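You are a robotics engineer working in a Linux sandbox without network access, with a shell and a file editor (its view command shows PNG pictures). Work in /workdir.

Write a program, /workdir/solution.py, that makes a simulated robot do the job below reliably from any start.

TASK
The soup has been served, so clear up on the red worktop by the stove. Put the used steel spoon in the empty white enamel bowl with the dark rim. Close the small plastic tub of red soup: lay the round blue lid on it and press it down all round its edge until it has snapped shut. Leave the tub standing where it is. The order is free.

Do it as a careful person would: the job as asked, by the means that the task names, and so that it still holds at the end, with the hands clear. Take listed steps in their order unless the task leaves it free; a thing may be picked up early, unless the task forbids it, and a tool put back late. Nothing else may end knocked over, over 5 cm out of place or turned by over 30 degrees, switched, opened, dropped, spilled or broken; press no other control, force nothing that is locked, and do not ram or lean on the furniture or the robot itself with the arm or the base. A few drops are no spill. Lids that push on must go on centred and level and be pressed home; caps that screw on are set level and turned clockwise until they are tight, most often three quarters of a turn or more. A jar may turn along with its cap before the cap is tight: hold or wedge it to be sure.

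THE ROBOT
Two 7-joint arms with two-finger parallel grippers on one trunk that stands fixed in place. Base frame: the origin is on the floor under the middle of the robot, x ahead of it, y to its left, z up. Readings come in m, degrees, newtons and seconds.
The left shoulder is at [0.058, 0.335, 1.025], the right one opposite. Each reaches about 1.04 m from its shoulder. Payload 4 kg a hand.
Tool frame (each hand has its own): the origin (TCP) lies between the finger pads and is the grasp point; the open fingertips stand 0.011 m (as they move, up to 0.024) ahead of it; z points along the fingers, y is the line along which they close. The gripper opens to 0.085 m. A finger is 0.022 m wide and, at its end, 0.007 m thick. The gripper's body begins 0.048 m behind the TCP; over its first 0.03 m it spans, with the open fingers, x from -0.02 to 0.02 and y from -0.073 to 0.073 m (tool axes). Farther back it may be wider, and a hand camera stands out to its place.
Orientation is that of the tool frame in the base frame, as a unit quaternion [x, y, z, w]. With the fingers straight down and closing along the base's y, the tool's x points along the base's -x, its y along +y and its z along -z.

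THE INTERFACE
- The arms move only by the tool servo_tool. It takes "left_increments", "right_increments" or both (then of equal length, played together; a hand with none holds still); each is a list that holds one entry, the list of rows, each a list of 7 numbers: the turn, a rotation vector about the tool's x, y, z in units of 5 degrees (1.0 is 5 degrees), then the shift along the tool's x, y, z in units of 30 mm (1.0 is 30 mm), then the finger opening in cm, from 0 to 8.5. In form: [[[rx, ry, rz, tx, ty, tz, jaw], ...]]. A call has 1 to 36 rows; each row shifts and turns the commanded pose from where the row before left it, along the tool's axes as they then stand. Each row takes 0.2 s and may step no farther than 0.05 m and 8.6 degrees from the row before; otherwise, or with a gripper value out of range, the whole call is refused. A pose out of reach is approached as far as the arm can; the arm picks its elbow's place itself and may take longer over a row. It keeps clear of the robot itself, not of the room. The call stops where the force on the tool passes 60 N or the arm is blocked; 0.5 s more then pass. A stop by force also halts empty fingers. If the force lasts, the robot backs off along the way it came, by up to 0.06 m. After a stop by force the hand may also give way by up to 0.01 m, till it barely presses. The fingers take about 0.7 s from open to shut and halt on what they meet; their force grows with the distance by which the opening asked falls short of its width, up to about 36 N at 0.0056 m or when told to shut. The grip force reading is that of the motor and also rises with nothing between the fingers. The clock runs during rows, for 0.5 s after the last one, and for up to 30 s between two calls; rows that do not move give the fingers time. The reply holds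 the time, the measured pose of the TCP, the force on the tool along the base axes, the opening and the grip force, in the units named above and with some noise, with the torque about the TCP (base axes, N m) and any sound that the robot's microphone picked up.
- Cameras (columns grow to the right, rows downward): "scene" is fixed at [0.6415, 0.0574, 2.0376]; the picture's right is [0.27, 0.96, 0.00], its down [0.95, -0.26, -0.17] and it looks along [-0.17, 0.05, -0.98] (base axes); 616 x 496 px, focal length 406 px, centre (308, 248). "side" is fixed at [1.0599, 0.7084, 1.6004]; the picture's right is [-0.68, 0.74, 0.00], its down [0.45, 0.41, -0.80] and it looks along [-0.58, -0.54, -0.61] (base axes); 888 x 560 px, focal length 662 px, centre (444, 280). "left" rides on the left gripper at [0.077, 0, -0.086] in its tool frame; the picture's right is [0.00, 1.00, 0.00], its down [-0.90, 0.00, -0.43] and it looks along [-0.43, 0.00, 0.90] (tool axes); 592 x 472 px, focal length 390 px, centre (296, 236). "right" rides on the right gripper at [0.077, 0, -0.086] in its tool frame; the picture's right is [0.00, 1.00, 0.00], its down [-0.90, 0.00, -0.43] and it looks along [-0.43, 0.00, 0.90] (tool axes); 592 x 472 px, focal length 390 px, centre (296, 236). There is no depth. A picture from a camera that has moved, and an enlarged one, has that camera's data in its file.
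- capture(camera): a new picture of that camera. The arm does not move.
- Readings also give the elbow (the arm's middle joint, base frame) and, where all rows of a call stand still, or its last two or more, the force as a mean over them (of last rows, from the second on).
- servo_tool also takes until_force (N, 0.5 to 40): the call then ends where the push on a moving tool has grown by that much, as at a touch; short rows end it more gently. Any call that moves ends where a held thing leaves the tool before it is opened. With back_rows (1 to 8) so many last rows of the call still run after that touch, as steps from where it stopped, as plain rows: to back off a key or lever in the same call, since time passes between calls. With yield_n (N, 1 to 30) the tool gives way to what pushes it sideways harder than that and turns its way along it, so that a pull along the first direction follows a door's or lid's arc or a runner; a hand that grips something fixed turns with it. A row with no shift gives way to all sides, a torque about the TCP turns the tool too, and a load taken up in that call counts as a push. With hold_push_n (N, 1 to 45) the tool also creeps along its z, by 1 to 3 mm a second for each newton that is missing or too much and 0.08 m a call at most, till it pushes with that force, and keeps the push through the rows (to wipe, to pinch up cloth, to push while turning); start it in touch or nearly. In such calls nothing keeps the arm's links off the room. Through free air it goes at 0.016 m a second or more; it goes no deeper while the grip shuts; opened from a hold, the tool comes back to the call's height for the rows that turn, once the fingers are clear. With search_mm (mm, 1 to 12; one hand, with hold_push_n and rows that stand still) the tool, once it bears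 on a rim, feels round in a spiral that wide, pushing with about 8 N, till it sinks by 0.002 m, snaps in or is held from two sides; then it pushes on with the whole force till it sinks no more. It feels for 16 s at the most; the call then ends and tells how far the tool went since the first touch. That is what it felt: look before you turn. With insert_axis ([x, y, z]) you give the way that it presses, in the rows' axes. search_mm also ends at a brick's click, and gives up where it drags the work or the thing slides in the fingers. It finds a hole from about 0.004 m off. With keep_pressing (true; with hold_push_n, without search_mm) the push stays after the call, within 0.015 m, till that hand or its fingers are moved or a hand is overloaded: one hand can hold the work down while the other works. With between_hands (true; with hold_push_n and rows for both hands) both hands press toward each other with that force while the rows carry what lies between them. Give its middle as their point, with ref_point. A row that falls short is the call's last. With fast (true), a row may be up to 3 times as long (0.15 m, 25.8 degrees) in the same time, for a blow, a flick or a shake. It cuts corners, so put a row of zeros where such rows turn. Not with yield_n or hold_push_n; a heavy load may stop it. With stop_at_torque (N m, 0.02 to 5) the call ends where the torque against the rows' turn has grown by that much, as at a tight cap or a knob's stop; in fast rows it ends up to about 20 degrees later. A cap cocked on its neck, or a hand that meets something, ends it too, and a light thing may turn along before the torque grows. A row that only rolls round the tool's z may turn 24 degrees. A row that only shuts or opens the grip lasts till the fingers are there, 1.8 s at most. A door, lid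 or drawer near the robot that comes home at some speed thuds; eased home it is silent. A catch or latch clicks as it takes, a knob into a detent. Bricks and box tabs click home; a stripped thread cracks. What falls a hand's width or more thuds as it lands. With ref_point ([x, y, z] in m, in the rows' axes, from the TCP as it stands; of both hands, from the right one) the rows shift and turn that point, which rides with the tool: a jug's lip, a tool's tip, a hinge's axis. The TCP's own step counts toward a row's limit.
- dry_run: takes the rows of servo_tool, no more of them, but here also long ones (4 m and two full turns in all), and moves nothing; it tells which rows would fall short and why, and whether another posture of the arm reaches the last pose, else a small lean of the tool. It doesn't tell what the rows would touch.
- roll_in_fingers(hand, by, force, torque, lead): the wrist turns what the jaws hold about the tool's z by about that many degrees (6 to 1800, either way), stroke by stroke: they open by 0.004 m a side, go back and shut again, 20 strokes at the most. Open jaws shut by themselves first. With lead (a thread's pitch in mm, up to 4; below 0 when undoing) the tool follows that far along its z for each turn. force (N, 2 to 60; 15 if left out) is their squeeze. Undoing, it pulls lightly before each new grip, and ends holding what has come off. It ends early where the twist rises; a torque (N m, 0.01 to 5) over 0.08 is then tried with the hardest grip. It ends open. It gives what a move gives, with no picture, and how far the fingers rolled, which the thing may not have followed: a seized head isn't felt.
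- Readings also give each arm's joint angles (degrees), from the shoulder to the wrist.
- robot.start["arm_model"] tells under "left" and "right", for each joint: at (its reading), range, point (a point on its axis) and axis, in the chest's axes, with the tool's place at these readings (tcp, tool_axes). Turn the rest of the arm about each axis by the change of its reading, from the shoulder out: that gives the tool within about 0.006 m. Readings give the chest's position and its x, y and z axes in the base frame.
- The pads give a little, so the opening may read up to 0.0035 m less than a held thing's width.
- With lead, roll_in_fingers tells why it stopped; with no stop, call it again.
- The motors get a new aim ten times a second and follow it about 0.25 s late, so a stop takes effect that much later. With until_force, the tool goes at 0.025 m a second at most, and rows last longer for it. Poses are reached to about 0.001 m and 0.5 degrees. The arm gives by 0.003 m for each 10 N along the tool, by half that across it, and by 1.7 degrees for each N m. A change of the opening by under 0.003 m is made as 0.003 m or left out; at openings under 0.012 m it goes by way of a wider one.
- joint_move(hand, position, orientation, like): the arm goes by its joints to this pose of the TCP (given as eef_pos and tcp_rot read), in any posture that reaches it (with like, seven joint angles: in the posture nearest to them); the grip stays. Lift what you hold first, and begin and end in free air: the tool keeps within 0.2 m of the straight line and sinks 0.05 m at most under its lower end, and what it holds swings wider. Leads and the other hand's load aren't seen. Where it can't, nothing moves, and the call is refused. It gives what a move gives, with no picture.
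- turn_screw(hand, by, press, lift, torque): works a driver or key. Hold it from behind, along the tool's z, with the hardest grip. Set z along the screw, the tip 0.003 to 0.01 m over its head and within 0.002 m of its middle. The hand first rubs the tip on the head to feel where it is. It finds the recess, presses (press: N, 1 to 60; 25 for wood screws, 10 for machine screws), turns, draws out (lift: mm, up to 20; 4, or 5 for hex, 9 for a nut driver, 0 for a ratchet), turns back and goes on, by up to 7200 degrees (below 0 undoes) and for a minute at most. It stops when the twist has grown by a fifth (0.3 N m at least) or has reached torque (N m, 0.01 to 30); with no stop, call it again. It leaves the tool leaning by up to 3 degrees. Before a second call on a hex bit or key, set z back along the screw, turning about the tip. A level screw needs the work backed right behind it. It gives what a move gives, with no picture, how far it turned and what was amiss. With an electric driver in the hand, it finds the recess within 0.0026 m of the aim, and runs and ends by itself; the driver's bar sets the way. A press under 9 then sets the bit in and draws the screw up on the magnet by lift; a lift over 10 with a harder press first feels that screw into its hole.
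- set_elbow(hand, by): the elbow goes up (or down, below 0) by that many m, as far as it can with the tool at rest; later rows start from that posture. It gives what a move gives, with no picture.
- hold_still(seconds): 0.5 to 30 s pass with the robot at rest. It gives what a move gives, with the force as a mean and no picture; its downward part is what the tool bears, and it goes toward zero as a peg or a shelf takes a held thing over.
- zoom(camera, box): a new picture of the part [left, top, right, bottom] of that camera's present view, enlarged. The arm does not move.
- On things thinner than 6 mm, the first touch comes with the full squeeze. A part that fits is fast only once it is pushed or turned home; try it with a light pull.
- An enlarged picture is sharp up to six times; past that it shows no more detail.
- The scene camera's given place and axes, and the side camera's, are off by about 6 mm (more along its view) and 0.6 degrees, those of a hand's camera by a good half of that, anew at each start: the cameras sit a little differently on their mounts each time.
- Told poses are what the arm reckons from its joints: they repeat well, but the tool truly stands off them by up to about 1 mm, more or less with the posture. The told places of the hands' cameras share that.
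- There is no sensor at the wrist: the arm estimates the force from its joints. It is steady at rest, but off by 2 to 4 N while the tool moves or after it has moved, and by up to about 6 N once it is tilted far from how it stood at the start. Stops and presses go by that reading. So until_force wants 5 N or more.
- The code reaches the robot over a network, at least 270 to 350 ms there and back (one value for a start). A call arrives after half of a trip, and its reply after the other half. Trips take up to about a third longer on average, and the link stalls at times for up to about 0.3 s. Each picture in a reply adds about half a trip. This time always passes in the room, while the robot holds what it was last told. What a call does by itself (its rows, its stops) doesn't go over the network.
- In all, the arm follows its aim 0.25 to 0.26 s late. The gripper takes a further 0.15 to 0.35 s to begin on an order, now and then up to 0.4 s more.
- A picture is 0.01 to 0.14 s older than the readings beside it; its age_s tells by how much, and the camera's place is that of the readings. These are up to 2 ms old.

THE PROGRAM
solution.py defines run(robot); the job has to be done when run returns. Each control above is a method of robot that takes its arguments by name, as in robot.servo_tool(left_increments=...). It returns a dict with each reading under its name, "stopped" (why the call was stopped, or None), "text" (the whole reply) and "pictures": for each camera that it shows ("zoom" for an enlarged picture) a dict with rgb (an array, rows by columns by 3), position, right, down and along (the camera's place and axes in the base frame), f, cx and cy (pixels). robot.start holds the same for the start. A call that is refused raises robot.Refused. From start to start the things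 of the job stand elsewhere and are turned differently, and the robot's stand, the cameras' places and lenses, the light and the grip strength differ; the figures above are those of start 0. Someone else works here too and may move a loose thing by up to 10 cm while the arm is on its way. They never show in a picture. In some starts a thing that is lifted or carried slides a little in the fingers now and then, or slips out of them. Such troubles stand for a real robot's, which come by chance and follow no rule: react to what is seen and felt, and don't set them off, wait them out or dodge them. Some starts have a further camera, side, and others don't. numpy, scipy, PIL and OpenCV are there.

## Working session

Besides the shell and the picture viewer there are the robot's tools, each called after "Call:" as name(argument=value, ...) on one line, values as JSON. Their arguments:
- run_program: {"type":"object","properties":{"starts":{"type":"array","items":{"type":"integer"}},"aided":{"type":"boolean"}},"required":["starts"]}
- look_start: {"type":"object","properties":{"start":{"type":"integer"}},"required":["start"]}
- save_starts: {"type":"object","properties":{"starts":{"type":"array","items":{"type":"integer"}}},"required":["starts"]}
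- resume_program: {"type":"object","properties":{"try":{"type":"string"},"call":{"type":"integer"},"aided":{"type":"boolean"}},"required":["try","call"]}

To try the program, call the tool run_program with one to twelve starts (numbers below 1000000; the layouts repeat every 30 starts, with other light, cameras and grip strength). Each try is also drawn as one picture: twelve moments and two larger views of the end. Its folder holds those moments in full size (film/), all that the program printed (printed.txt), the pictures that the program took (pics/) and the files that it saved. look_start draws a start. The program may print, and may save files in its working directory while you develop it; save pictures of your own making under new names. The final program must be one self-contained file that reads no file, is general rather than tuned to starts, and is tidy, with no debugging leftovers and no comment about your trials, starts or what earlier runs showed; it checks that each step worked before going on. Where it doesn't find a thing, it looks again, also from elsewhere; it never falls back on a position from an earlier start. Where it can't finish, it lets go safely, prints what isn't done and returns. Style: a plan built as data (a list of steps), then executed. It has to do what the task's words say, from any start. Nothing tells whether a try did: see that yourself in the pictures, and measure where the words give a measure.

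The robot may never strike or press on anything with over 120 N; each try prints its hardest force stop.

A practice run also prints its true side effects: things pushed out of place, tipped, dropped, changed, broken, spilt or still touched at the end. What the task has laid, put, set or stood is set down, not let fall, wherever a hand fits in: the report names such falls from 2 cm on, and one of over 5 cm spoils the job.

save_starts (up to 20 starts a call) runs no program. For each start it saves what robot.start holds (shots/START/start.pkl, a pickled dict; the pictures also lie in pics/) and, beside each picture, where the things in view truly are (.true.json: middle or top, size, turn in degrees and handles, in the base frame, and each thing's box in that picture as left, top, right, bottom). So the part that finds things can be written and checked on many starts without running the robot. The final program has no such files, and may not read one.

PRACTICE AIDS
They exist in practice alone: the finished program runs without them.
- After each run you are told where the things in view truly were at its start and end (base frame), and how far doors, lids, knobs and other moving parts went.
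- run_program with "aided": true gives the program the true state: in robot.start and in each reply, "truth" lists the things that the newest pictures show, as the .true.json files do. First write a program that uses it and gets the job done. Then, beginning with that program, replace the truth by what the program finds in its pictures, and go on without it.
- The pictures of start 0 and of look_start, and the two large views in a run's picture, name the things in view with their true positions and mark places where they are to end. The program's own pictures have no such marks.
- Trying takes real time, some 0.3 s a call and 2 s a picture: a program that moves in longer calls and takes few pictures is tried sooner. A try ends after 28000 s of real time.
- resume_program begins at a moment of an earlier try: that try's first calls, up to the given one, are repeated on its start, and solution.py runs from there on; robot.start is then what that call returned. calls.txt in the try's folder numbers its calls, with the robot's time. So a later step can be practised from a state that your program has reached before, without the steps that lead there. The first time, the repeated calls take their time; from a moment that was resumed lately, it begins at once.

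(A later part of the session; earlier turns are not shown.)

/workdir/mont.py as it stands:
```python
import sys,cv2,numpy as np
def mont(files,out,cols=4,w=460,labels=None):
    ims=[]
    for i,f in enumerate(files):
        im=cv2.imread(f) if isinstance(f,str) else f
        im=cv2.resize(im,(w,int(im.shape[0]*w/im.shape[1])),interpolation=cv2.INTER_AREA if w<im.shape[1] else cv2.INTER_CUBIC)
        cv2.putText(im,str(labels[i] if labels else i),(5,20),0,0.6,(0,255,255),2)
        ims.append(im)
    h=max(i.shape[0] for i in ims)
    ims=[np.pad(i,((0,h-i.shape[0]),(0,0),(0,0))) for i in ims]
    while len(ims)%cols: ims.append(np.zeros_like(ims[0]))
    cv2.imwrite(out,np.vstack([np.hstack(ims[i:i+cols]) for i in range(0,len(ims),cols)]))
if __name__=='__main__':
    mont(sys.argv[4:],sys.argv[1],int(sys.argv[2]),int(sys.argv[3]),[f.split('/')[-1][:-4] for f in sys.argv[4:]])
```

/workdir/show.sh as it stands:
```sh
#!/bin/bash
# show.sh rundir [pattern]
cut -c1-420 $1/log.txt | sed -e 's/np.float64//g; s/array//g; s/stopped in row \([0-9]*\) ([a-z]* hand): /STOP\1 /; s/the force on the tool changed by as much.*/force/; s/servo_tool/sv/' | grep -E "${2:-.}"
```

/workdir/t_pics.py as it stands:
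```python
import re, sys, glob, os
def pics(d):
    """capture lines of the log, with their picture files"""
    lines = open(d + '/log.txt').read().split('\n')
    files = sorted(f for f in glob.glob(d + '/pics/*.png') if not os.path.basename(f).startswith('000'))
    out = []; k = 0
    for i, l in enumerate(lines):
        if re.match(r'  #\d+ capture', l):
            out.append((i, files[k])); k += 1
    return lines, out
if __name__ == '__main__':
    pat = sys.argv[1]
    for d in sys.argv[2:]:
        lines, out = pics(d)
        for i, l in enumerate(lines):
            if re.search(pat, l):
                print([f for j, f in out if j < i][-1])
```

Call:
run_program(starts=[145,146,147,148,149,153,154,157,159,150,151,152])

```text
start 145: the program ran to its end; ended at 453 s after 196 calls; force stops 0; side effects: none; picture: runs/050_start145/film.png
truly, at the start (base frame, m): spoon middle [0.846, 0.038, 0.914], turned 22.0 degrees; enamel bowl middle [0.942, -0.072, 0.953], turned -135.0 degrees; soup tub middle [0.813, -0.235, 0.945], turned -77.0 degrees; soup tub lid middle [0.67, -0.132, 0.915], turned -135.0 degrees
truly, at the end (base frame, m): spoon middle [0.97, -0.054, 0.967], turned -134.0 degrees; enamel bowl middle [0.942, -0.072, 0.953], turned -135.0 degrees; soup tub middle [0.822, -0.232, 0.945], turned -79.0 degrees
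truly, parts that move: stove-side top drawer slides from 0 (shut) to 410 (open) mm: 0 at the start, 0 to 0 on the way, 0 at the end; back right burner knob turns from 0 (shut) to 170 (open) degrees: 0 at the start, 0 to 0 on the way, 0 at the end; stove-side second drawer slides from 0 (shut) to 410 (open) mm: 0 at the start, 0 to 0 on the way, 0 at the end; front right burner knob turns from 0 (shut) to 170 (open) degrees: 0 at the start, 0 to 0 on the way, 0 at the end
Now: put the spoon in the bowl.
That did not work: the spoon is no longer where it was.
Now: put the spoon in the bowl.
Now: lay the lid on the tub.
That did not work: the lid has slipped in the fingers.
Now: lay the lid on the tub.
That did not work: the lid has slipped in the fingers.
Now: lay the lid on the tub.
Now: press the lid shut all round.
That did not work: the right hand fell short.
Done: put the spoon in the bowl.
Done: lay the lid on the tub.
Done: centre the lid.
Done: press the lid shut all round.

start 146: the program ran to its end; ended at 320 s after 142 calls; force stops 0; side effects: none; picture: runs/050_start146/film.png
truly, at the start (base frame, m): spoon middle [0.725, 0.11, 0.914], turned -103.0 degrees; enamel bowl middle [0.882, -0.013, 0.953], turned -135.0 degrees; soup tub middle [0.805, -0.176, 0.945], turned 57.0 degrees; soup tub lid middle [0.61, -0.073, 0.915], turned -135.0 degrees
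truly, at the end (base frame, m): spoon middle [0.913, 0.002, 0.967], turned -148.0 degrees; enamel bowl middle [0.883, -0.013, 0.953], turned -135.0 degrees; soup tub middle [0.81, -0.174, 0.945], turned 57.0 degrees
truly, parts that move: front right burner knob turns from 0 (shut) to 170 (open) degrees: 0 at the start, 0 to 0 on the way, 0 at the end; stove-side top drawer slides from 0 (shut) to 410 (open) mm: 0 at the start, 0 to 0 on the way, 0 at the end; back right burner knob turns from 0 (shut) to 170 (open) degrees: 0 at the start, 0 to 0 on the way, 0 at the end; stove-side second drawer slides from 0 (shut) to 410 (open) mm: 0 at the start, 0 to 0 on the way, 0 at the end
Now: put the spoon in the bowl.
Now: lay the lid on the tub.
Now: press the lid shut all round.
Done: put the spoon in the bowl.
Done: lay the lid on the tub.
Done: centre the lid.
Done: press the lid shut all round.

start 147: the program ran to its end; ended at 250 s after 111 calls; force stops 0; side effects: none; picture: runs/050_start147/film.png
truly, at the start (base frame, m): spoon middle [0.648, 0.076, 0.914], turned 35.0 degrees; enamel bowl middle [0.794, -0.029, 0.953], turned 114.0 degrees; soup tub middle [0.689, -0.255, 0.945], turned -145.0 degrees; soup tub lid middle [0.604, -0.137, 0.915], turned -135.0 degrees
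truly, at the end (base frame, m): spoon middle [0.803, -0.057, 0.965], turned 108.0 degrees; enamel bowl middle [0.794, -0.029, 0.953], turned 114.0 degrees; soup tub middle [0.69, -0.254, 0.945], turned -144.0 degrees
truly, parts that move: stove-side top drawer slides from 0 (shut) to 410 (open) mm: 0 at the start, 0 to 0 on the way, 0 at the end; front right burner knob turns from 0 (shut) to 170 (open) degrees: 0 at the start, 0 to 0 on the way, 0 at the end; back right burner knob turns from 0 (shut) to 170 (open) degrees: 0 at the start, 0 to 0 on the way, 0 at the end; stove-side second drawer slides from 0 (shut) to 410 (open) mm: 0 at the start, 0 to 0 on the way, 0 at the end
Now: put the spoon in the bowl.
Now: lay the lid on the tub.
Now: press the lid shut all round.
Done: put the spoon in the bowl.
Done: lay the lid on the tub.
Done: centre the lid.
Done: press the lid shut all round.

start 148: the program ran to its end; ended at 422 s after 196 calls; force stops 0; side effects: none; picture: runs/050_start148/film.png
truly, at the start (base frame, m): spoon middle [0.677, 0.12, 0.914], turned -138.0 degrees; enamel bowl middle [0.837, -0.012, 0.953], turned -135.0 degrees; soup tub middle [0.685, -0.175, 0.945], turned -44.0 degrees; soup tub lid middle [0.564, -0.072, 0.915], turned -135.0 degrees
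truly, at the end (base frame, m): spoon middle [0.887, 0.003, 0.974], turned -170.0 degrees; enamel bowl middle [0.837, -0.012, 0.953], turned -135.0 degrees; soup tub middle [0.685, -0.175, 0.945], turned -44.0 degrees; soup tub lid middle [0.685, -0.175, 0.978], turned -133.0 degrees; shaker cap middle [0.808, -0.323, 1.04], turned -135.0 degrees; spoon rest middle [0.914, -0.217, 0.922], turned -135.0 degrees; stove-side top drawer middle [0.761, -0.05, 0.768], slid to 0.0 (shut 0.0, open 0.41); sugar shaker middle [0.808, -0.323, 0.977], turned -135.0 degrees
truly, parts that move: stove-side top drawer slides from 0 (shut) to 410 (open) mm: 0 at the start, 0 to 0 on the way, 0 at the end; front right burner knob turns from 0 (shut) to 170 (open) degrees: 0 at the start, 0 to 0 on the way, 0 at the end; back right burner knob turns from 0 (shut) to 170 (open) degrees: 0 at the start, 0 to 0 on the way, 0 at the end; stove-side second drawer slides from 0 (shut) to 410 (open) mm: 0 at the start, 0 to 0 on the way, 0 at the end
Now: put the spoon in the bowl.
That did not work: the spoon is no longer where it was.
Now: put the spoon in the bowl.
That did not work: the right hand stopped: stopped in row 5 (right hand): the held thing left the tool; the commanded pose is now the measured one.
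Now: put the spoon in the bowl.
That did not work: the right hand stopped: stopped in row 3 (right hand): the held thing left the tool; the commanded pose is now the measured one.
While withdrawing: the right hand stopped: stopped in row 1 (right hand): the held thing left the tool; the commanded pose is now the measured one.
Now: put the spoon in the bowl.
That did not work: the right hand stopped: stopped in row 1 (right hand): the held thing left the tool; the commanded pose is now the measured one.
Now: put the spoon in the bowl.
That did not work: the right hand stopped: stopped in row 11 (right hand): the held thing left the tool; the commanded pose is now the measured one.
Now: lay the lid on the tub.
Now: press the lid shut all round.
Done: put the spoon in the bowl.
Done: lay the lid on the tub.
Done: centre the lid.
Done: press the lid shut all round.

start 149: the program ran to its end; ended at 338 s after 150 calls; force stops 0; side effects: none; picture: runs/050_start149/film.png
truly, at the start (base frame, m): spoon middle [0.792, 0.054, 0.914], turned -137.0 degrees; enamel bowl middle [0.972, -0.031, 0.953], turned -135.0 degrees; soup tub middle [0.844, -0.129, 0.945], turned -45.0 degrees
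truly, at the end (base frame, m): spoon middle [1.004, -0.018, 0.967], turned -151.0 degrees; enamel bowl middle [0.972, -0.031, 0.953], turned -135.0 degrees; soup tub middle [0.849, -0.129, 0.945], turned -45.0 degrees
truly, parts that move: stove-side top drawer slides from 0 (shut) to 410 (open) mm: 0 at the start, 0 to 0 on the way, 0 at the end; front right burner knob turns from 0 (shut) to 170 (open) degrees: 0 at the start, 0 to 0 on the way, 0 at the end; back right burner knob turns from 0 (shut) to 170 (open) degrees: 0 at the start, 0 to 0 on the way, 0 at the end; stove-side second drawer slides from 0 (shut) to 410 (open) mm: 0 at the start, 0 to 0 on the way, 0 at the end
Now: put the spoon in the bowl.
Now: lay the lid on the tub.
That did not work: the lid has slipped in the fingers.
Now: lay the lid on the tub.
Now: press the lid shut all round.
Done: put the spoon in the bowl.
Done: lay the lid on the tub.
Done: centre the lid.
Done: press the lid shut all round.

start 153: the program ran to its end; ended at 321 s after 139 calls; force stops 0; side effects: none; picture: runs/050_start153/film.png
truly, at the start (base frame, m): spoon middle [0.603, 0.026, 0.914], turned 38.0 degrees; enamel bowl middle [0.841, -0.03, 0.953], turned 46.0 degrees; soup tub middle [0.757, -0.193, 0.945], turned 17.0 degrees; soup tub lid middle [0.636, -0.099, 0.915], turned -135.0 degrees
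truly, at the end (base frame, m): spoon middle [0.862, -0.05, 0.965], turned 137.0 degrees; enamel bowl middle [0.841, -0.03, 0.953], turned 46.0 degrees; soup tub middle [0.759, -0.192, 0.945], turned 17.0 degrees
truly, parts that move: stove-side top drawer slides from 0 (shut) to 410 (open) mm: 0 at the start, 0 to 0 on the way, 0 at the end; stove-side second drawer slides from 0 (shut) to 410 (open) mm: 0 at the start, 0 to 0 on the way, 0 at the end
Now: put the spoon in the bowl.
That did not work: the spoon is no longer where it was.
Now: put the spoon in the bowl.
Now: lay the lid on the tub.
Now: centre the lid.
Now: press the lid shut all round.
Done: put the spoon in the bowl.
Done: lay the lid on the tub.
Done: centre the lid.
Done: press the lid shut all round.

start 154: the program ran to its end; ended at 253 s after 113 calls; force stops 0; side effects: none; picture: runs/050_start154/film.png
truly, at the start (base frame, m): spoon middle [0.667, 0.145, 0.914], turned -80.0 degrees; enamel bowl middle [0.809, 0.016, 0.953], turned -45.0 degrees; soup tub middle [0.638, -0.147, 0.945], turned 50.0 degrees; soup tub lid middle [0.549, -0.011, 0.915], turned -135.0 degrees
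truly, at the end (base frame, m): spoon middle [0.822, 0.04, 0.965], turned -120.0 degrees; enamel bowl middle [0.809, 0.016, 0.953], turned -45.0 degrees; soup tub middle [0.64, -0.145, 0.945], turned 50.0 degrees
truly, parts that move: stove-side top drawer slides from 0 (shut) to 410 (open) mm: 0 at the start, 0 to 0 on the way, 0 at the end; back right burner knob turns from 0 (shut) to 170 (open) degrees: 0 at the start, 0 to 0 on the way, 0 at the end; stove-side second drawer slides from 0 (shut) to 410 (open) mm: 0 at the start, 0 to 0 on the way, 0 at the end
Now: put the spoon in the bowl.
Now: lay the lid on the tub.
Now: press the lid shut all round.
Done: put the spoon in the bowl.
Done: lay the lid on the tub.
Done: centre the lid.
Done: press the lid shut all round.

start 157: the program ran to its end; ended at 377 s after 157 calls; force stops 0; side effects: none; picture: runs/050_start157/film.png
truly, at the start (base frame, m): spoon middle [0.685, 0.094, 0.914], turned 57.0 degrees; enamel bowl middle [0.9, -0.06, 0.953], turned 46.0 degrees; soup tub middle [0.745, -0.235, 0.945], turned -77.0 degrees; soup tub lid middle [0.628, -0.09, 0.915], turned -135.0 degrees
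truly, at the end (base frame, m): spoon middle [0.933, -0.053, 0.967], turned -162.0 degrees; enamel bowl middle [0.9, -0.06, 0.953], turned 46.0 degrees; soup tub middle [0.755, -0.231, 0.945], turned -77.0 degrees
truly, parts that move: stove-side top drawer slides from 0 (shut) to 410 (open) mm: 0 at the start, 0 to 0 on the way, 0 at the end; front right burner knob turns from 0 (shut) to 170 (open) degrees: 0 at the start, 0 to 0 on the way, 0 at the end; stove-side second drawer slides from 0 (shut) to 410 (open) mm: 0 at the start, 0 to 0 on the way, 0 at the end; back right burner knob turns from 0 (shut) to 170 (open) degrees: 0 at the start, 0 to 0 on the way, 0 at the end
Now: put the spoon in the bowl.
Now: lay the lid on the tub.
That did not work: the lid has slipped in the fingers.
Now: lay the lid on the tub.
That did not work: the lid has slipped in the fingers.
Now: lay the lid on the tub.
Now: press the lid shut all round.
Done: put the spoon in the bowl.
Done: lay the lid on the tub.
Done: centre the lid.
Done: press the lid shut all round.

start 159: the program ran to its end; ended at 299 s after 134 calls; force stops 0; side effects: none; picture: runs/050_start159/film.png
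truly, at the start (base frame, m): spoon middle [0.687, 0.092, 0.914], turned 20.0 degrees; enamel bowl middle [0.877, -0.052, 0.953], turned 89.0 degrees; soup tub middle [0.731, -0.181, 0.945], turned 39.0 degrees
truly, at the end (base frame, m): spoon middle [0.892, -0.029, 0.965], turned -121.0 degrees; enamel bowl middle [0.877, -0.052, 0.953], turned 89.0 degrees; soup tub middle [0.733, -0.18, 0.945], turned 39.0 degrees; soup tub lid middle [0.733, -0.18, 0.978], turned -140.0 degrees
truly, parts that move: stove-side top drawer slides from 0 (shut) to 410 (open) mm: 0 at the start, 0 to 0 on the way, 0 at the end; front right burner knob turns from 0 (shut) to 170 (open) degrees: 0 at the start, 0 to 0 on the way, 0 at the end; back right burner knob turns from 0 (shut) to 170 (open) degrees: 0 at the start, 0 to 0 on the way, 0 at the end; stove-side second drawer slides from 0 (shut) to 410 (open) mm: 0 at the start, 0 to 0 on the way, 0 at the end
Now: put the spoon in the bowl.
That did not work: the right hand stopped: stopped in row 9 (right hand): the held thing left the tool; the commanded pose is now the measured one.
Now: put the spoon in the bowl.
Now: lay the lid on the tub.
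Now: press the lid shut all round.
Done: put the spoon in the bowl.
Done: lay the lid on the tub.
Done: centre the lid.
Done: press the lid shut all round.

start 150: the program ran to its end; ended at 282 s after 125 calls; force stops 0; side effects: none; picture: runs/050_start150/film.png
truly, at the start (base frame, m): spoon middle [0.765, 0.171, 0.914], turned 73.0 degrees; enamel bowl middle [0.849, 0.031, 0.953], turned -49.0 degrees; soup tub middle [0.765, -0.14, 0.945], turned -85.0 degrees; soup tub lid middle [0.597, -0.039, 0.915], turned -135.0 degrees
truly, at the end (base frame, m): spoon middle [0.872, 0.009, 0.967], turned 134.0 degrees; enamel bowl middle [0.849, 0.031, 0.953], turned -49.0 degrees; soup tub middle [0.767, -0.139, 0.945], turned -85.0 degrees; soup tub lid middle [0.767, -0.139, 0.978], turned -121.0 degrees
truly, parts that move: front right burner knob turns from 0 (shut) to 170 (open) degrees: 0 at the start, 0 to 0 on the way, 0 at the end; stove-side top drawer slides from 0 (shut) to 410 (open) mm: 0 at the start, 0 to 0 on the way, 0 at the end; back right burner knob turns from 0 (shut) to 170 (open) degrees: 0 at the start, 0 to 0 on the way, 0 at the end; stove-side second drawer slides from 0 (shut) to 410 (open) mm: 0 at the start, 0 to 0 on the way, 0 at the end
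Now: put the spoon in the bowl.
Now: lay the lid on the tub.
Now: press the lid shut all round.
Done: put the spoon in the bowl.
Done: lay the lid on the tub.
Done: centre the lid.
Done: press the lid shut all round.

start 151: the program ran to its end; ended at 541 s after 238 calls; force stops 0; side effects: none; picture: runs/050_start151/film.png
truly, at the start (base frame, m): spoon middle [0.65, 0.147, 0.914], turned -128.0 degrees; enamel bowl middle [0.91, -0.04, 0.953], turned -46.0 degrees; soup tub middle [0.771, -0.2, 0.945], turned 133.0 degrees; soup tub lid middle [0.609, -0.071, 0.915], turned -135.0 degrees
truly, at the end (base frame, m): spoon middle [0.934, -0.021, 0.966], turned -135.0 degrees; enamel bowl middle [0.91, -0.04, 0.953], turned -46.0 degrees; soup tub middle [0.781, -0.196, 0.945], turned 134.0 degrees
truly, parts that move: stove-side top drawer slides from 0 (shut) to 410 (open) mm: 0 at the start, 0 to 0 on the way, 0 at the end; back right burner knob turns from 0 (shut) to 170 (open) degrees: 0 at the start, 0 to 0 on the way, 0 at the end; front right burner knob turns from 0 (shut) to 170 (open) degrees: 0 at the start, 0 to 0 on the way, 0 at the end; stove-side second drawer slides from 0 (shut) to 410 (open) mm: 0 at the start, 0 to 0 on the way, 0 at the end; end wall cabinet door turns from 0 (shut) to 95 (open) degrees: 0 at the start, 0 to 0 on the way, 0 at the end
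Now: put the spoon in the bowl.
That did not work: the right hand stopped: stopped in row 13 (right hand): the held thing left the tool; the commanded pose is now the measured one.
Now: put the spoon in the bowl.
That did not work: the fingertips did not touch down where expected.
Now: put the spoon in the bowl.
That did not work: the fingertips did not touch down where expected.
Now: put the spoon in the bowl.
That did not work: the left hand stopped: stopped in row 1 (left hand): the held thing left the tool; the commanded pose is now the measured one.
Now: put the spoon in the bowl.
That did not work: the left hand stopped: stopped in row 1 (left hand): the held thing left the tool; the commanded pose is now the measured one.
Now: put the spoon in the bowl.
Now: lay the lid on the tub.
Now: centre the lid.
Now: press the lid shut all round.
Done: put the spoon in the bowl.
Done: lay the lid on the tub.
Done: centre the lid.
Done: press the lid shut all round.

start 152: the program ran to its end; ended at 399 s after 172 calls; force stops 0; side effects: none; picture: runs/050_start152/film.png
truly, at the start (base frame, m): spoon middle [0.712, 0.077, 0.914], turned -105.0 degrees; enamel bowl middle [0.837, -0.116, 0.953], turned -14.0 degrees; soup tub middle [0.742, -0.327, 0.945], turned -113.0 degrees
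truly, at the end (base frame, m): spoon middle [0.872, -0.107, 0.968], turned -165.0 degrees; enamel bowl middle [0.837, -0.116, 0.953], turned -14.0 degrees; soup tub middle [0.748, -0.322, 0.945], turned -113.0 degrees
truly, parts that move: front right burner knob turns from 0 (shut) to 170 (open) degrees: 0 at the start, 0 to 0 on the way, 0 at the end; stove-side top drawer slides from 0 (shut) to 410 (open) mm: 0 at the start, 0 to 0 on the way, 0 at the end; back right burner knob turns from 0 (shut) to 170 (open) degrees: 0 at the start, 0 to 0 on the way, 0 at the end; stove-side second drawer slides from 0 (shut) to 410 (open) mm: 0 at the start, 0 to 0 on the way, 0 at the end
Now: put the spoon in the bowl.
That did not work: the right hand stopped: stopped in row 6 (right hand): the held thing left the tool; the commanded pose is now the measured one.
Now: put the spoon in the bowl.
Now: lay the lid on the tub.
That did not work: the lid has slipped in the fingers.
Now: lay the lid on the tub.
Now: centre the lid.
Now: press the lid shut all round.
Done: put the spoon in the bowl.
Done: lay the lid on the tub.
Done: centre the lid.
Done: press the lid shut all round.
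```

```bash
cd /workdir; ./show.sh runs/050_start148 | grep -v 'fit_round\|fit_tilted\|fit_worktop\|find_lid\|find_tub' | awk '/Now: put/{n++} n>=3' | sed '/Now: lay/q' | cut -c1-190 | sed 's/  */ /g'
```

```text
Now: put the spoon in the bowl.
 #55 joint_move l t=132 [0.2997, 0.4802, 1.2001] F [1.5, -2.2, 0.1] gap 0.0851 G 0.0 [-46 -15 2 94 -15 87 47]
 #56 sv r t=133 [0.3003, -0.4801, 1.1998] F [3.1, 0.4, 1.0] gap 0.04 G 0.1 [ 14 -23 34 95 6 85 21]
 #57 joint_move r t=137 [0.6196, 0.0568, 1.1595] F [2.7, -1.5, 1.1] gap 0.04 G 0.2 [ 12 35 -36 52 10 66 19]
 #58 sv r t=139 [0.7326, 0.1168, 1.0355] F [1.0, -0.6, 1.6] gap 0.04 G 0.0 [ 21 57 -32 29 14 66 24]
 #59 capture right 
 fit_spoon -> (Spoon(centre=([0.7025, 0.0697, 0.91 ]), azimuth=(237.83187022245653)), 0.408)
 #60 sv r t=142 [0.733, 0.1185, 0.9605] F [0.8, -1.1, 3.4] gap 0.04 G 0.0 [ 18 59 -31 42 14 54 24]
 #61 sv r t=143 [0.7335, 0.1177, 0.9468] F [1.9, -1.9, 1.8] gap 0.04 G 0.0 [ 18 59 -31 43 14 52 24]
 #62 sv r t=144 [0.7324, 0.1186, 0.9467] F [2.1, -0.5, 2.0] gap 0.04 G 0.1 [ 18 59 -31 43 14 52 24]
 #63 capture right 
 fit_spoon -> (Spoon(centre=([0.7026, 0.0693, 0.91 ]), azimuth=(237.85864683177795)), 0.587)
 #64 sv r t=147 [0.733, 0.1178, 0.9349] F [1.7, -2.0, 3.1] gap 0.04 G 0.4 [ 18 60 -31 44 14 50 24] STOP10 force
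 #65 sv r t=148 [0.7331, 0.118, 0.9349] F [1.2, -2.5, 4.9] gap 0.04 G 0.8 [ 18 60 -31 45 14 50 24]
 #66 sv r t=150 [0.7332, 0.1183, 0.9362] F [3.4, -2.6, 5.1] gap 0.0165 G 43.0 [ 18 60 -31 44 14 50 24]
 #67 sv r t=152 [0.734, 0.1182, 0.9495] F [3.2, -2.1, 2.4] gap 0.0 G 34.2 [ 18 59 -31 42 13 53 24] STOP3 the held thing left the tool; the commanded pose is now the
That did not work: the right hand stopped: STOP3 the held thing left the tool; the commanded pose is now the measured one.
 #68 sv r t=153 [0.7328, 0.1149, 0.9555] F [4.0, -0.9, 0.8] gap 0.0 G 34.5 [ 18 58 -31 43 13 53 24] STOP1 the held thing left the tool; the commanded pose is now the
While withdrawing: the right hand stopped: STOP1 the held thing left the tool; the commanded pose is now the measured one.
 #69 joint_move r t=156 [0.6144, -0.2069, 1.1707] F [1.9, 0.8, 1.0] gap 0.0 G 33.7 [18 17 0 69 11 69 21]
 #70 joint_move r t=159 [0.2999, -0.4796, 1.1999] F [2.0, -0.3, 1.3] gap 0.0 G 33.9 [ 13 -23 34 95 6 85 21]
 #71 joint_move l t=162 [0.5877, 0.1087, 1.2945] F [1.3, -0.3, -0.1] gap 0.0851 G 0.1 [ -3 12 -18 64 -19 67 33]
 #72 capture left 
 find_bowl -> [ 0.8377 -0.011 0.994 ]
 fit_spoon -> (Spoon(centre=([0.7025, 0.0694, 0.91 ]), azimuth=(238.28672387209028)), 0.804)
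Now: put the spoon in the bowl.
 #73 joint_move l t=168 [0.2999, 0.4797, 1.2001] F [1.0, -0.3, 1.3] gap 0.0851 G 0.1 [-46 -15 2 94 -14 87 47]
 #74 sv r t=170 [0.2997, -0.4796, 1.1999] F [2.3, -1.2, 2.7] gap 0.04 G 0.0 [ 13 -23 34 95 6 85 21]
 #75 joint_move r t=174 [0.6182, 0.058, 1.1595] F [2.3, -1.3, 0.9] gap 0.04 G 0.0 [ 11 35 -37 52 10 67 20]
 #76 sv r t=176 [0.7312, 0.1173, 1.0339] F [2.8, 0.3, 1.9] gap 0.04 G 0.1 [ 20 58 -32 29 14 66 24]
 #77 capture right 
 fit_spoon -> (Spoon(centre=([0.7028, 0.0702, 0.91 ]), azimuth=(238.4612165271277)), 0.306)
 #78 sv r t=179 [0.7333, 0.118, 0.96] F [2.9, -1.5, 1.4] gap 0.04 G 0.0 [ 18 59 -32 41 14 54 24]
 #79 sv r t=180 [0.7325, 0.1186, 0.9462] F [1.3, -3.0, 1.6] gap 0.04 G 0.0 [ 18 59 -32 43 14 52 24]
 #80 sv r t=181 [0.7324, 0.1186, 0.9464] F [1.2, -2.9, 1.6] gap 0.04 G 0.1 [ 18 59 -32 43 14 52 24]
 #81 capture right 
 fit_spoon -> (Spoon(centre=([0.703 , 0.0698, 0.91 ]), azimuth=(238.40012329763007)), 0.663)
 #82 sv r t=185 [0.7324, 0.1186, 0.9348] F [2.7, -2.8, 3.8] gap 0.04 G 0.4 [ 18 60 -31 44 14 50 24] STOP10 force
 #83 sv r t=186 [0.7325, 0.1187, 0.9348] F [2.3, -3.1, 5.9] gap 0.04 G 0.4 [ 18 60 -32 44 14 50 25]
 #84 sv r t=187 [0.733, 0.1193, 0.9364] F [1.0, -2.1, 5.6] gap 0.0165 G 42.8 [ 18 60 -32 44 14 51 25]
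 #85 sv r t=189 [0.732, 0.1188, 0.95] F [2.8, -2.2, 0.7] gap 0.0147 G 1.5 [ 18 59 -32 42 14 53 25]
 #86 sv r t=190 [0.7322, 0.1186, 0.9548] F [1.9, -3.1, 0.9] gap 0.0 G 34.0 [ 18 59 -32 42 14 53 25] STOP1 the held thing left the tool; the commanded pose is now the
That did not work: the right hand stopped: STOP1 the held thing left the tool; the commanded pose is now the measured one.
 #87 sv r t=191 [0.7236, 0.1047, 0.9802] F [1.8, -2.9, 0.7] gap 0.0 G 33.8 [ 16 56 -32 44 13 54 25]
 #88 sv r t=194 [0.6216, 0.0521, 1.1598] F [3.4, -1.7, 2.1] gap 0.0 G 34.3 [ 11 35 -35 52 8 67 22]
 #89 joint_move r t=198 [0.3, -0.4795, 1.1999] F [2.5, 0.2, 0.6] gap 0.0 G 34.6 [ 14 -23 34 95 6 85 21]
 #90 joint_move l t=201 [0.5884, 0.1091, 1.2937] F [0.4, 0.0, -0.1] gap 0.0851 G 0.0 [ -3 12 -18 65 -20 66 33]
 #91 capture left 
 find_bowl -> [ 0.8383 -0.0114 0.994 ]
 fit_spoon -> (Spoon(centre=([0.7016, 0.0703, 0.91 ]), azimuth=(238.60017303505848)), 0.786)
Now: put the spoon in the bowl.
 #92 joint_move l t=207 [0.2998, 0.4801, 1.2004] F [0.1, -0.8, 0.7] gap 0.0851 G 0.1 [-46 -15 2 94 -14 87 47]
 #93 sv r t=208 [0.3001, -0.4798, 1.1999] F [3.6, -0.4, 1.5] gap 0.04 G 0.1 [ 14 -23 34 95 6 85 21]
 #94 joint_move r t=213 [0.6175, 0.0585, 1.1593] F [1.6, -2.4, 1.7] gap 0.04 G 0.0 [ 11 35 -37 52 10 67 20]
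 #95 sv r t=215 [0.7303, 0.1185, 1.0353] F [2.4, -0.8, 2.4] gap 0.04 G 0.2 [ 20 58 -32 29 14 67 25]
 #96 capture right 
 fit_spoon -> (Spoon(centre=([0.7017, 0.0716, 0.91 ]), azimuth=(238.99690672506267)), 0.332)
 #97 sv r t=217 [0.7308, 0.1202, 0.9597] F [1.5, -1.0, 0.6] gap 0.04 G 0.1 [ 18 59 -32 41 14 54 25]
 #98 sv r t=218 [0.7304, 0.1205, 0.9465] F [1.5, -1.6, 1.1] gap 0.04 G 0.1 [ 18 59 -32 43 14 52 25]
 #99 sv r t=219 [0.7314, 0.1207, 0.9466] F [2.9, -2.1, 2.1] gap 0.04 G 0.1 [ 18 60 -32 42 14 52 25]
 #100 capture right 
 fit_spoon -> (Spoon(centre=([0.7016, 0.0714, 0.91 ]), azimuth=(238.8725083484165)), 0.561)
 #101 sv r t=223 [0.7312, 0.1196, 0.9349] F [2.8, -3.1, 3.4] gap 0.04 G 0.3 [ 18 60 -32 44 14 51 25] STOP11 force
 #102 sv r t=224 [0.7313, 0.1199, 0.9349] F [2.3, -3.3, 5.6] gap 0.04 G 0.8 [ 18 60 -32 44 14 50 26]
 #103 sv r t=226 [0.7313, 0.1208, 0.9365] F [0.5, -3.6, 5.5] gap 0.0165 G 42.7 [ 18 60 -32 44 14 51 26]
 #104 sv r t=228 [0.7305, 0.1206, 0.9491] F [2.9, -1.8, -0.1] gap 0.0165 G 42.9 [ 18 59 -32 43 13 53 25]
 #105 sv r t=230 [0.7067, 0.1056, 1.0691] F [2.2, -2.5, 0.3] gap 0.0161 G 43.0 [ 19 52 -32 35 12 66 24]
 #106 sv r t=233 [0.8899, 0.0231, 1.1302] F [4.1, -3.0, 0.5] gap 0.0 G 34.6 [ 10 50 -23 54 9 11 9] STOP11 the held thing left the tool; the commanded pose is now th
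That did not work: the right hand stopped: STOP11 the held thing left the tool; the commanded pose is now the measured one.
 #107 joint_move r t=236 [0.6322, -0.0648, 1.1894] F [4.9, -0.9, -0.5] gap 0.0 G 34.7 [ 15 16 -14 76 8 47 11]
 #108 joint_move r t=240 [0.2992, -0.4797, 1.1999] F [3.3, 0.7, 1.0] gap 0.0 G 34.8 [ 14 -23 34 95 6 85 21]
 #109 joint_move l t=244 [0.5889, 0.1097, 1.2948] F [1.5, 0.4, 0.6] gap 0.0851 G 0.1 [ -3 12 -18 64 -19 67 33]
 #110 capture left 
 find_bowl -> [ 0.838 -0.0108 0.994 ]
 fit_spoon -> (Spoon(centre=([ 0.6343, -0.2136, 0.91 ]), azimuth=(68.78715270017553)), 0.232)
 find_handle -> [0.9382 0.0113 1.0201]
Now: lay the lid on the tub.
```

View /workdir/runs/050_start148/film.png

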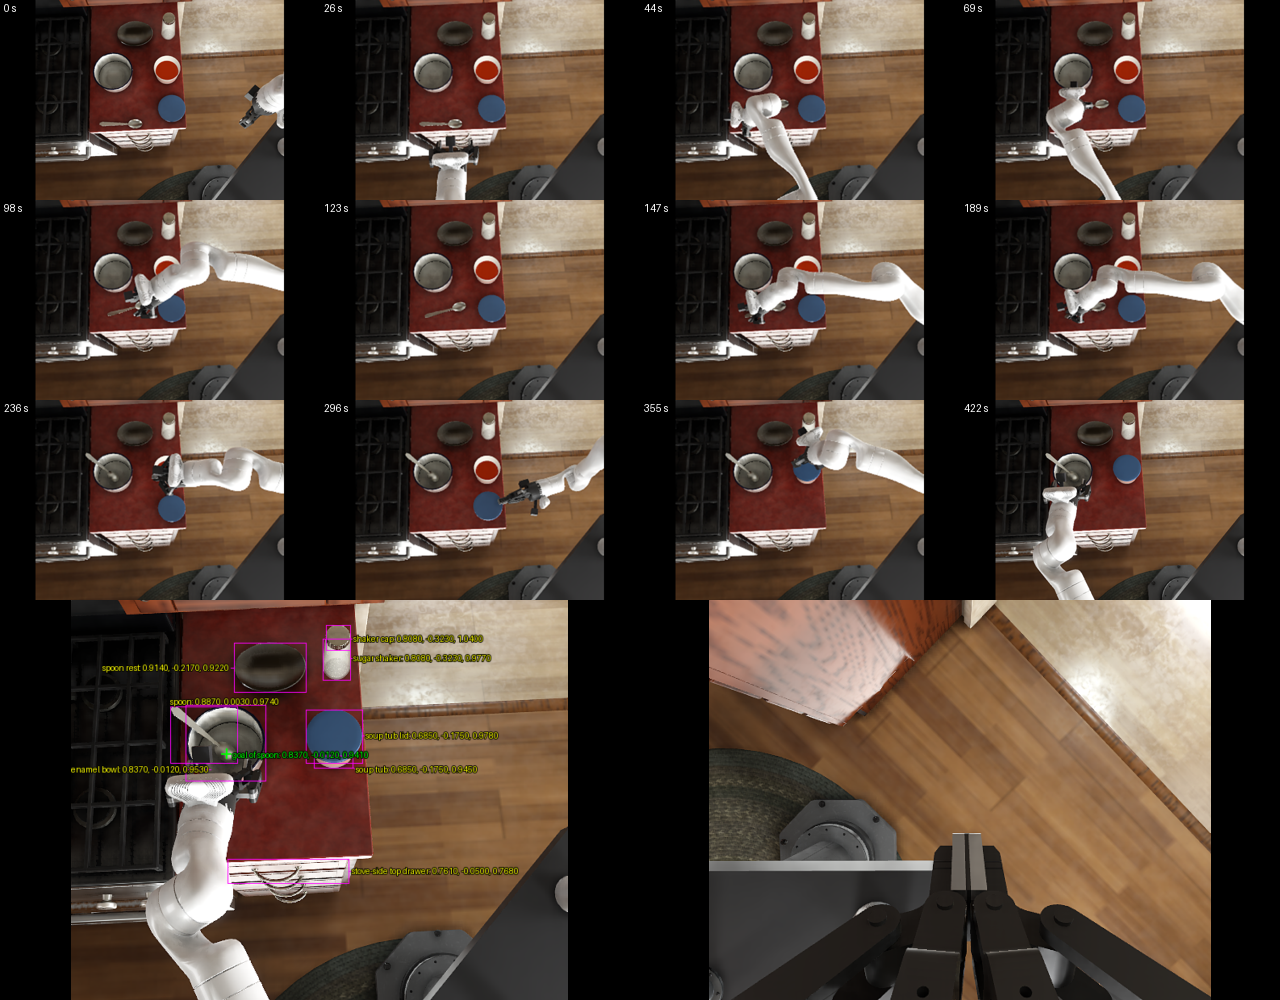

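```bash
cd /workdir; ./show.sh runs/050_start151 | grep -v 'fit_round\|fit_tilted\|fit_worktop\|find_lid\|find_tub\|find_bowl\|capture' | sed '/Now: lay/q' | grep -B5 -A0 'did not work' | cut -c1-170 | sed 's/  */ /g'; echo; ./show.sh runs/050_start145 | grep -B4 -A3 'fell short' | cut -c1-400 | sed 's/  */ /g'; F=$(python3 t_pics.py 'did not touch' runs/050_start151); echo $F;  python3 mont.py tmp/m.png 2 592 $F; echo; grep -h 'left the tool' runs/0[45]*/log.txt | grep '#' | sed 's/.*t=[0-9]* //; s/F .*//' | awk '{printf "%s ", $0} END {print ""}'
```

```text
 #16 sv r t=42 [0.6852, 0.1931, 0.9333] F [0.5, -1.4, 3.5] gap 0.0405 G 0.6 [ 27 58 -29 48 22 46 5]
 #17 sv r t=44 [0.6867, 0.1926, 0.9348] F [1.5, 0.1, 4.9] gap 0.0165 G 26.9 [ 27 58 -29 47 22 46 5]
 #18 sv r t=45 [0.6848, 0.1927, 0.9492] F [0.8, 0.8, -1.0] gap 0.0165 G 26.7 [ 27 57 -29 46 21 48 6]
 #19 sv r t=48 [0.6688, 0.1801, 1.0684] F [1.7, 0.7, -0.5] gap 0.0159 G 26.9 [ 29 52 -30 35 19 64 7]
 #20 sv r t=51 [0.8668, 0.0549, 1.1218] F [1.1, -0.6, -0.3] gap 0.0 G 21.8 [ 9 52 -33 51 19 20 17] STOP13 the held thing left the tool; the commanded pose is now t
That did not work: the right hand stopped: STOP13 the held thing left the tool; the commanded pose is now the measured one.
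--
 #28 joint_move l t=73 [0.7236, 0.1365, 1.1598] F [-1.1, -1.1, 2.5] gap 0.0 G 21.1 [17 28 1 58 0 59 -1]
 #29 sv l t=76 [0.8594, 0.0799, 1.0359] F [-0.3, -2.7, 0.9] gap 0.0 G 21.9 [18 56 2 28 0 61 -3]
 fit_spoon -> (Spoon(centre=([0.8575, 0.0496, 0.91 ]), azimuth=(235.32051921657902)), 0.357)
 #31 sv l t=78 [0.8673, 0.077, 0.961] F [-0.7, -1.3, 0.0] gap 0.0 G 21.8 [18 58 2 38 0 50 -3]
 #32 sv l t=80 [0.8679, 0.0768, 0.9494] F [0.3, -1.8, 2.5] gap 0.0 G 21.8 [18 58 2 39 0 48 -3] STOP8 force
That did not work: the fingertips did not touch down where expected.
--
 #39 joint_move l t=98 [0.7227, 0.1363, 1.16] F [-1.0, -1.7, 1.1] gap 0.0 G 21.4 [17 28 1 59 0 58 -1]
 #40 sv l t=100 [0.8589, 0.0787, 1.0369] F [-0.1, -2.0, 2.9] gap 0.0 G 22.1 [18 56 2 29 0 60 -3]
 fit_spoon -> (Spoon(centre=([0.8574, 0.0502, 0.91 ]), azimuth=(235.32834526474272)), 0.383)
 #42 sv l t=102 [0.8673, 0.0765, 0.9642] F [-0.8, 0.4, 2.5] gap 0.0 G 22.2 [19 58 2 39 0 49 -3]
 #43 sv l t=104 [0.8671, 0.0766, 0.954] F [0.4, -1.4, 1.5] gap 0.0 G 21.7 [19 58 2 39 0 48 -3] STOP5 force
That did not work: the fingertips did not touch down where expected.
--
 #85 sv l t=202 [0.6897, 0.1492, 0.9347] F [0.0, -0.7, 1.3] gap 0.0405 G 0.0 [ 19 52 -6 46 16 80 -84] STOP10 force
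 #86 sv l t=203 [0.6898, 0.1492, 0.9346] F [-0.5, -0.6, 4.2] gap 0.0408 G 0.6 [ 19 52 -6 46 16 80 -84]
 #87 sv l t=204 [0.6901, 0.1492, 0.9366] F [-1.6, -1.0, 6.9] gap 0.0165 G 26.5 [ 19 52 -6 46 16 80 -84]
 #88 sv l t=206 [0.69, 0.1491, 0.9503] F [-0.4, -3.1, -0.6] gap 0.0096 G 1.9 [ 19 52 -6 44 16 82 -83]
 #89 sv l t=206 [0.6896, 0.1496, 0.9502] F [-0.7, -2.1, -0.1] gap 0.0 G 18.1 [ 19 52 -6 44 16 83 -83] STOP1 the held thing left the tool; the commanded pose is now 
That did not work: the left hand stopped: STOP1 the held thing left the tool; the commanded pose is now the measured one.
--
 #104 sv l t=243 [0.6908, 0.1494, 0.9347] F [-2.9, -0.3, 4.8] gap 0.0405 G 0.7 [ 19 52 -5 46 15 80 -83]
 #105 sv l t=245 [0.6905, 0.1499, 0.9364] F [-2.3, -0.1, 5.9] gap 0.0165 G 27.2 [ 19 52 -5 46 15 80 -83]
 #106 sv l t=246 [0.6904, 0.1496, 0.9505] F [-0.8, -1.8, -3.4] gap 0.0165 G 26.3 [ 19 52 -5 44 15 82 -83]
 #107 sv l t=248 [0.6593, 0.1645, 1.0697] F [0.3, -1.7, -1.7] gap 0.0165 G 0.0 [ 20 46 -4 35 14 98 -79]
 #108 sv l t=249 [0.663, 0.1617, 1.0707] F [-1.0, -0.5, 1.4] gap 0.0 G 21.3 [ 20 45 -4 35 14 97 -79] STOP1 the held thing left the tool; the commanded pose is now t
That did not work: the left hand stopped: STOP1 the held thing left the tool; the commanded pose is now the measured one.

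 #190 sv r t=436 [0.8384, -0.2694, 1.0158] F [-0.1, 1.6, -1.1] gap 0.0 G 33.0 [-16 42 -25 86 32 -4 -12]
 #191 sv r t=439 [0.8416, -0.2688, 1.0049] F [0.6, 1.4, 0.6] gap 0.0 G 30.6 [-14 42 -22 87 31 -7 -11] STOP10 force
 #192 sv r t=440 [0.8391, -0.2694, 1.0125] F [-0.4, -1.2, 0.1] gap 0.0 G 33.0 [-15 42 -23 86 32 -5 -11]
 #193 sv r t=444 [0.6097, -0.0432, 1.1421] F [-0.8, -1.1, -0.2] gap 0.0 G 32.9 [ 81 15 56 107 31 7 -47]
That did not work: the right hand fell short.
 #194 joint_move r t=450 [0.2999, -0.4799, 1.2002] F [3.4, 1.0, 0.2] gap 0.0 G 32.5 [ 67 -44 36 95 36 102 -22]
 #195 joint_move l t=453 [0.5881, 0.1066, 1.2949] F [0.4, 0.3, 0.0] gap 0.0851 G 0.2 [ -2 12 -18 64 -19 67 33]
 #196 capture left 
runs/050_start151/pics/041_left.png runs/050_start151/pics/056_left.png

[0.7353, 0.139, 1.0846]  [0.6942, 0.1601, 0.9518]  [0.7579, 0.1174, 1.0916]  [0.6277, 0.0692, 0.9502]  [0.6171, 0.0629, 0.9469]  [0.615, 0.0615, 1.0415]  [0.606, 0.0548, 1.0542]  [0.5873, 0.0426, 0.9508]  [0.5854, 0.0403, 1.0234]  [0.6613, 0.0347, 0.9735]  [0.6932, 0.0904, 0.9694]  [0.6288, 0.0688, 0.95]  [0.6276, 0.0665, 0.9508]  [0.6451, 0.0697, 0.9505]  [0.6448, 0.0683, 0.9792]  [0.6034, 0.0402, 0.9367]  [0.6264, 0.0603, 0.937]  [0.6185, 0.0511, 0.982]  [0.6139, 0.046, 0.9796]  [0.6027, 0.0378, 0.9504]  [0.6005, 0.0326, 0.9807]  [0.5864, 0.013, 0.9367]  [0.5836, 0.0077, 0.9588]  [0.5794, 0.0007, 0.9508]  [0.5734, -0.0065, 0.9502]  [0.5722, -0.0077, 0.9366]  [0.6694, 0.084, 1.0348]  [0.6112, 0.0482, 1.0066]  [0.6731, 0.0836, 0.9493]  [0.6522, 0.0724, 1.0437]  [0.6091, 0.056, 1.0442]  [0.643, 0.0556, 1.0069]  [0.6129, 0.057, 1.0263]  [0.6545, 0.0756, 1.0442]  [0.6494, 0.0731, 1.0224]  [0.6717, 0.0837, 1.017]  [0.6128, 0.0592, 0.9492]  [0.675, 0.0845, 0.9506]  [0.6111, 0.0587, 0.9498]  [0.6746, 0.0835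, 1.026]  [0.8522, 0.044, 1.1048]  [0.7194, 0.099, 1.0306]  [0.734, 0.1182, 0.9495]  [0.7328, 0.1149, 0.9555]  [0.7322, 0.1186, 0.9548]  [0.8899, 0.0231, 1.1302]  [0.8668, 0.0549, 1.1218]  [0.6896, 0.1496, 0.9502]  [0.663, 0.1617, 1.0707]  [0.7542, 0.0354, 1.0914]  [0.7043, -0.0114, 1.1112]  
```

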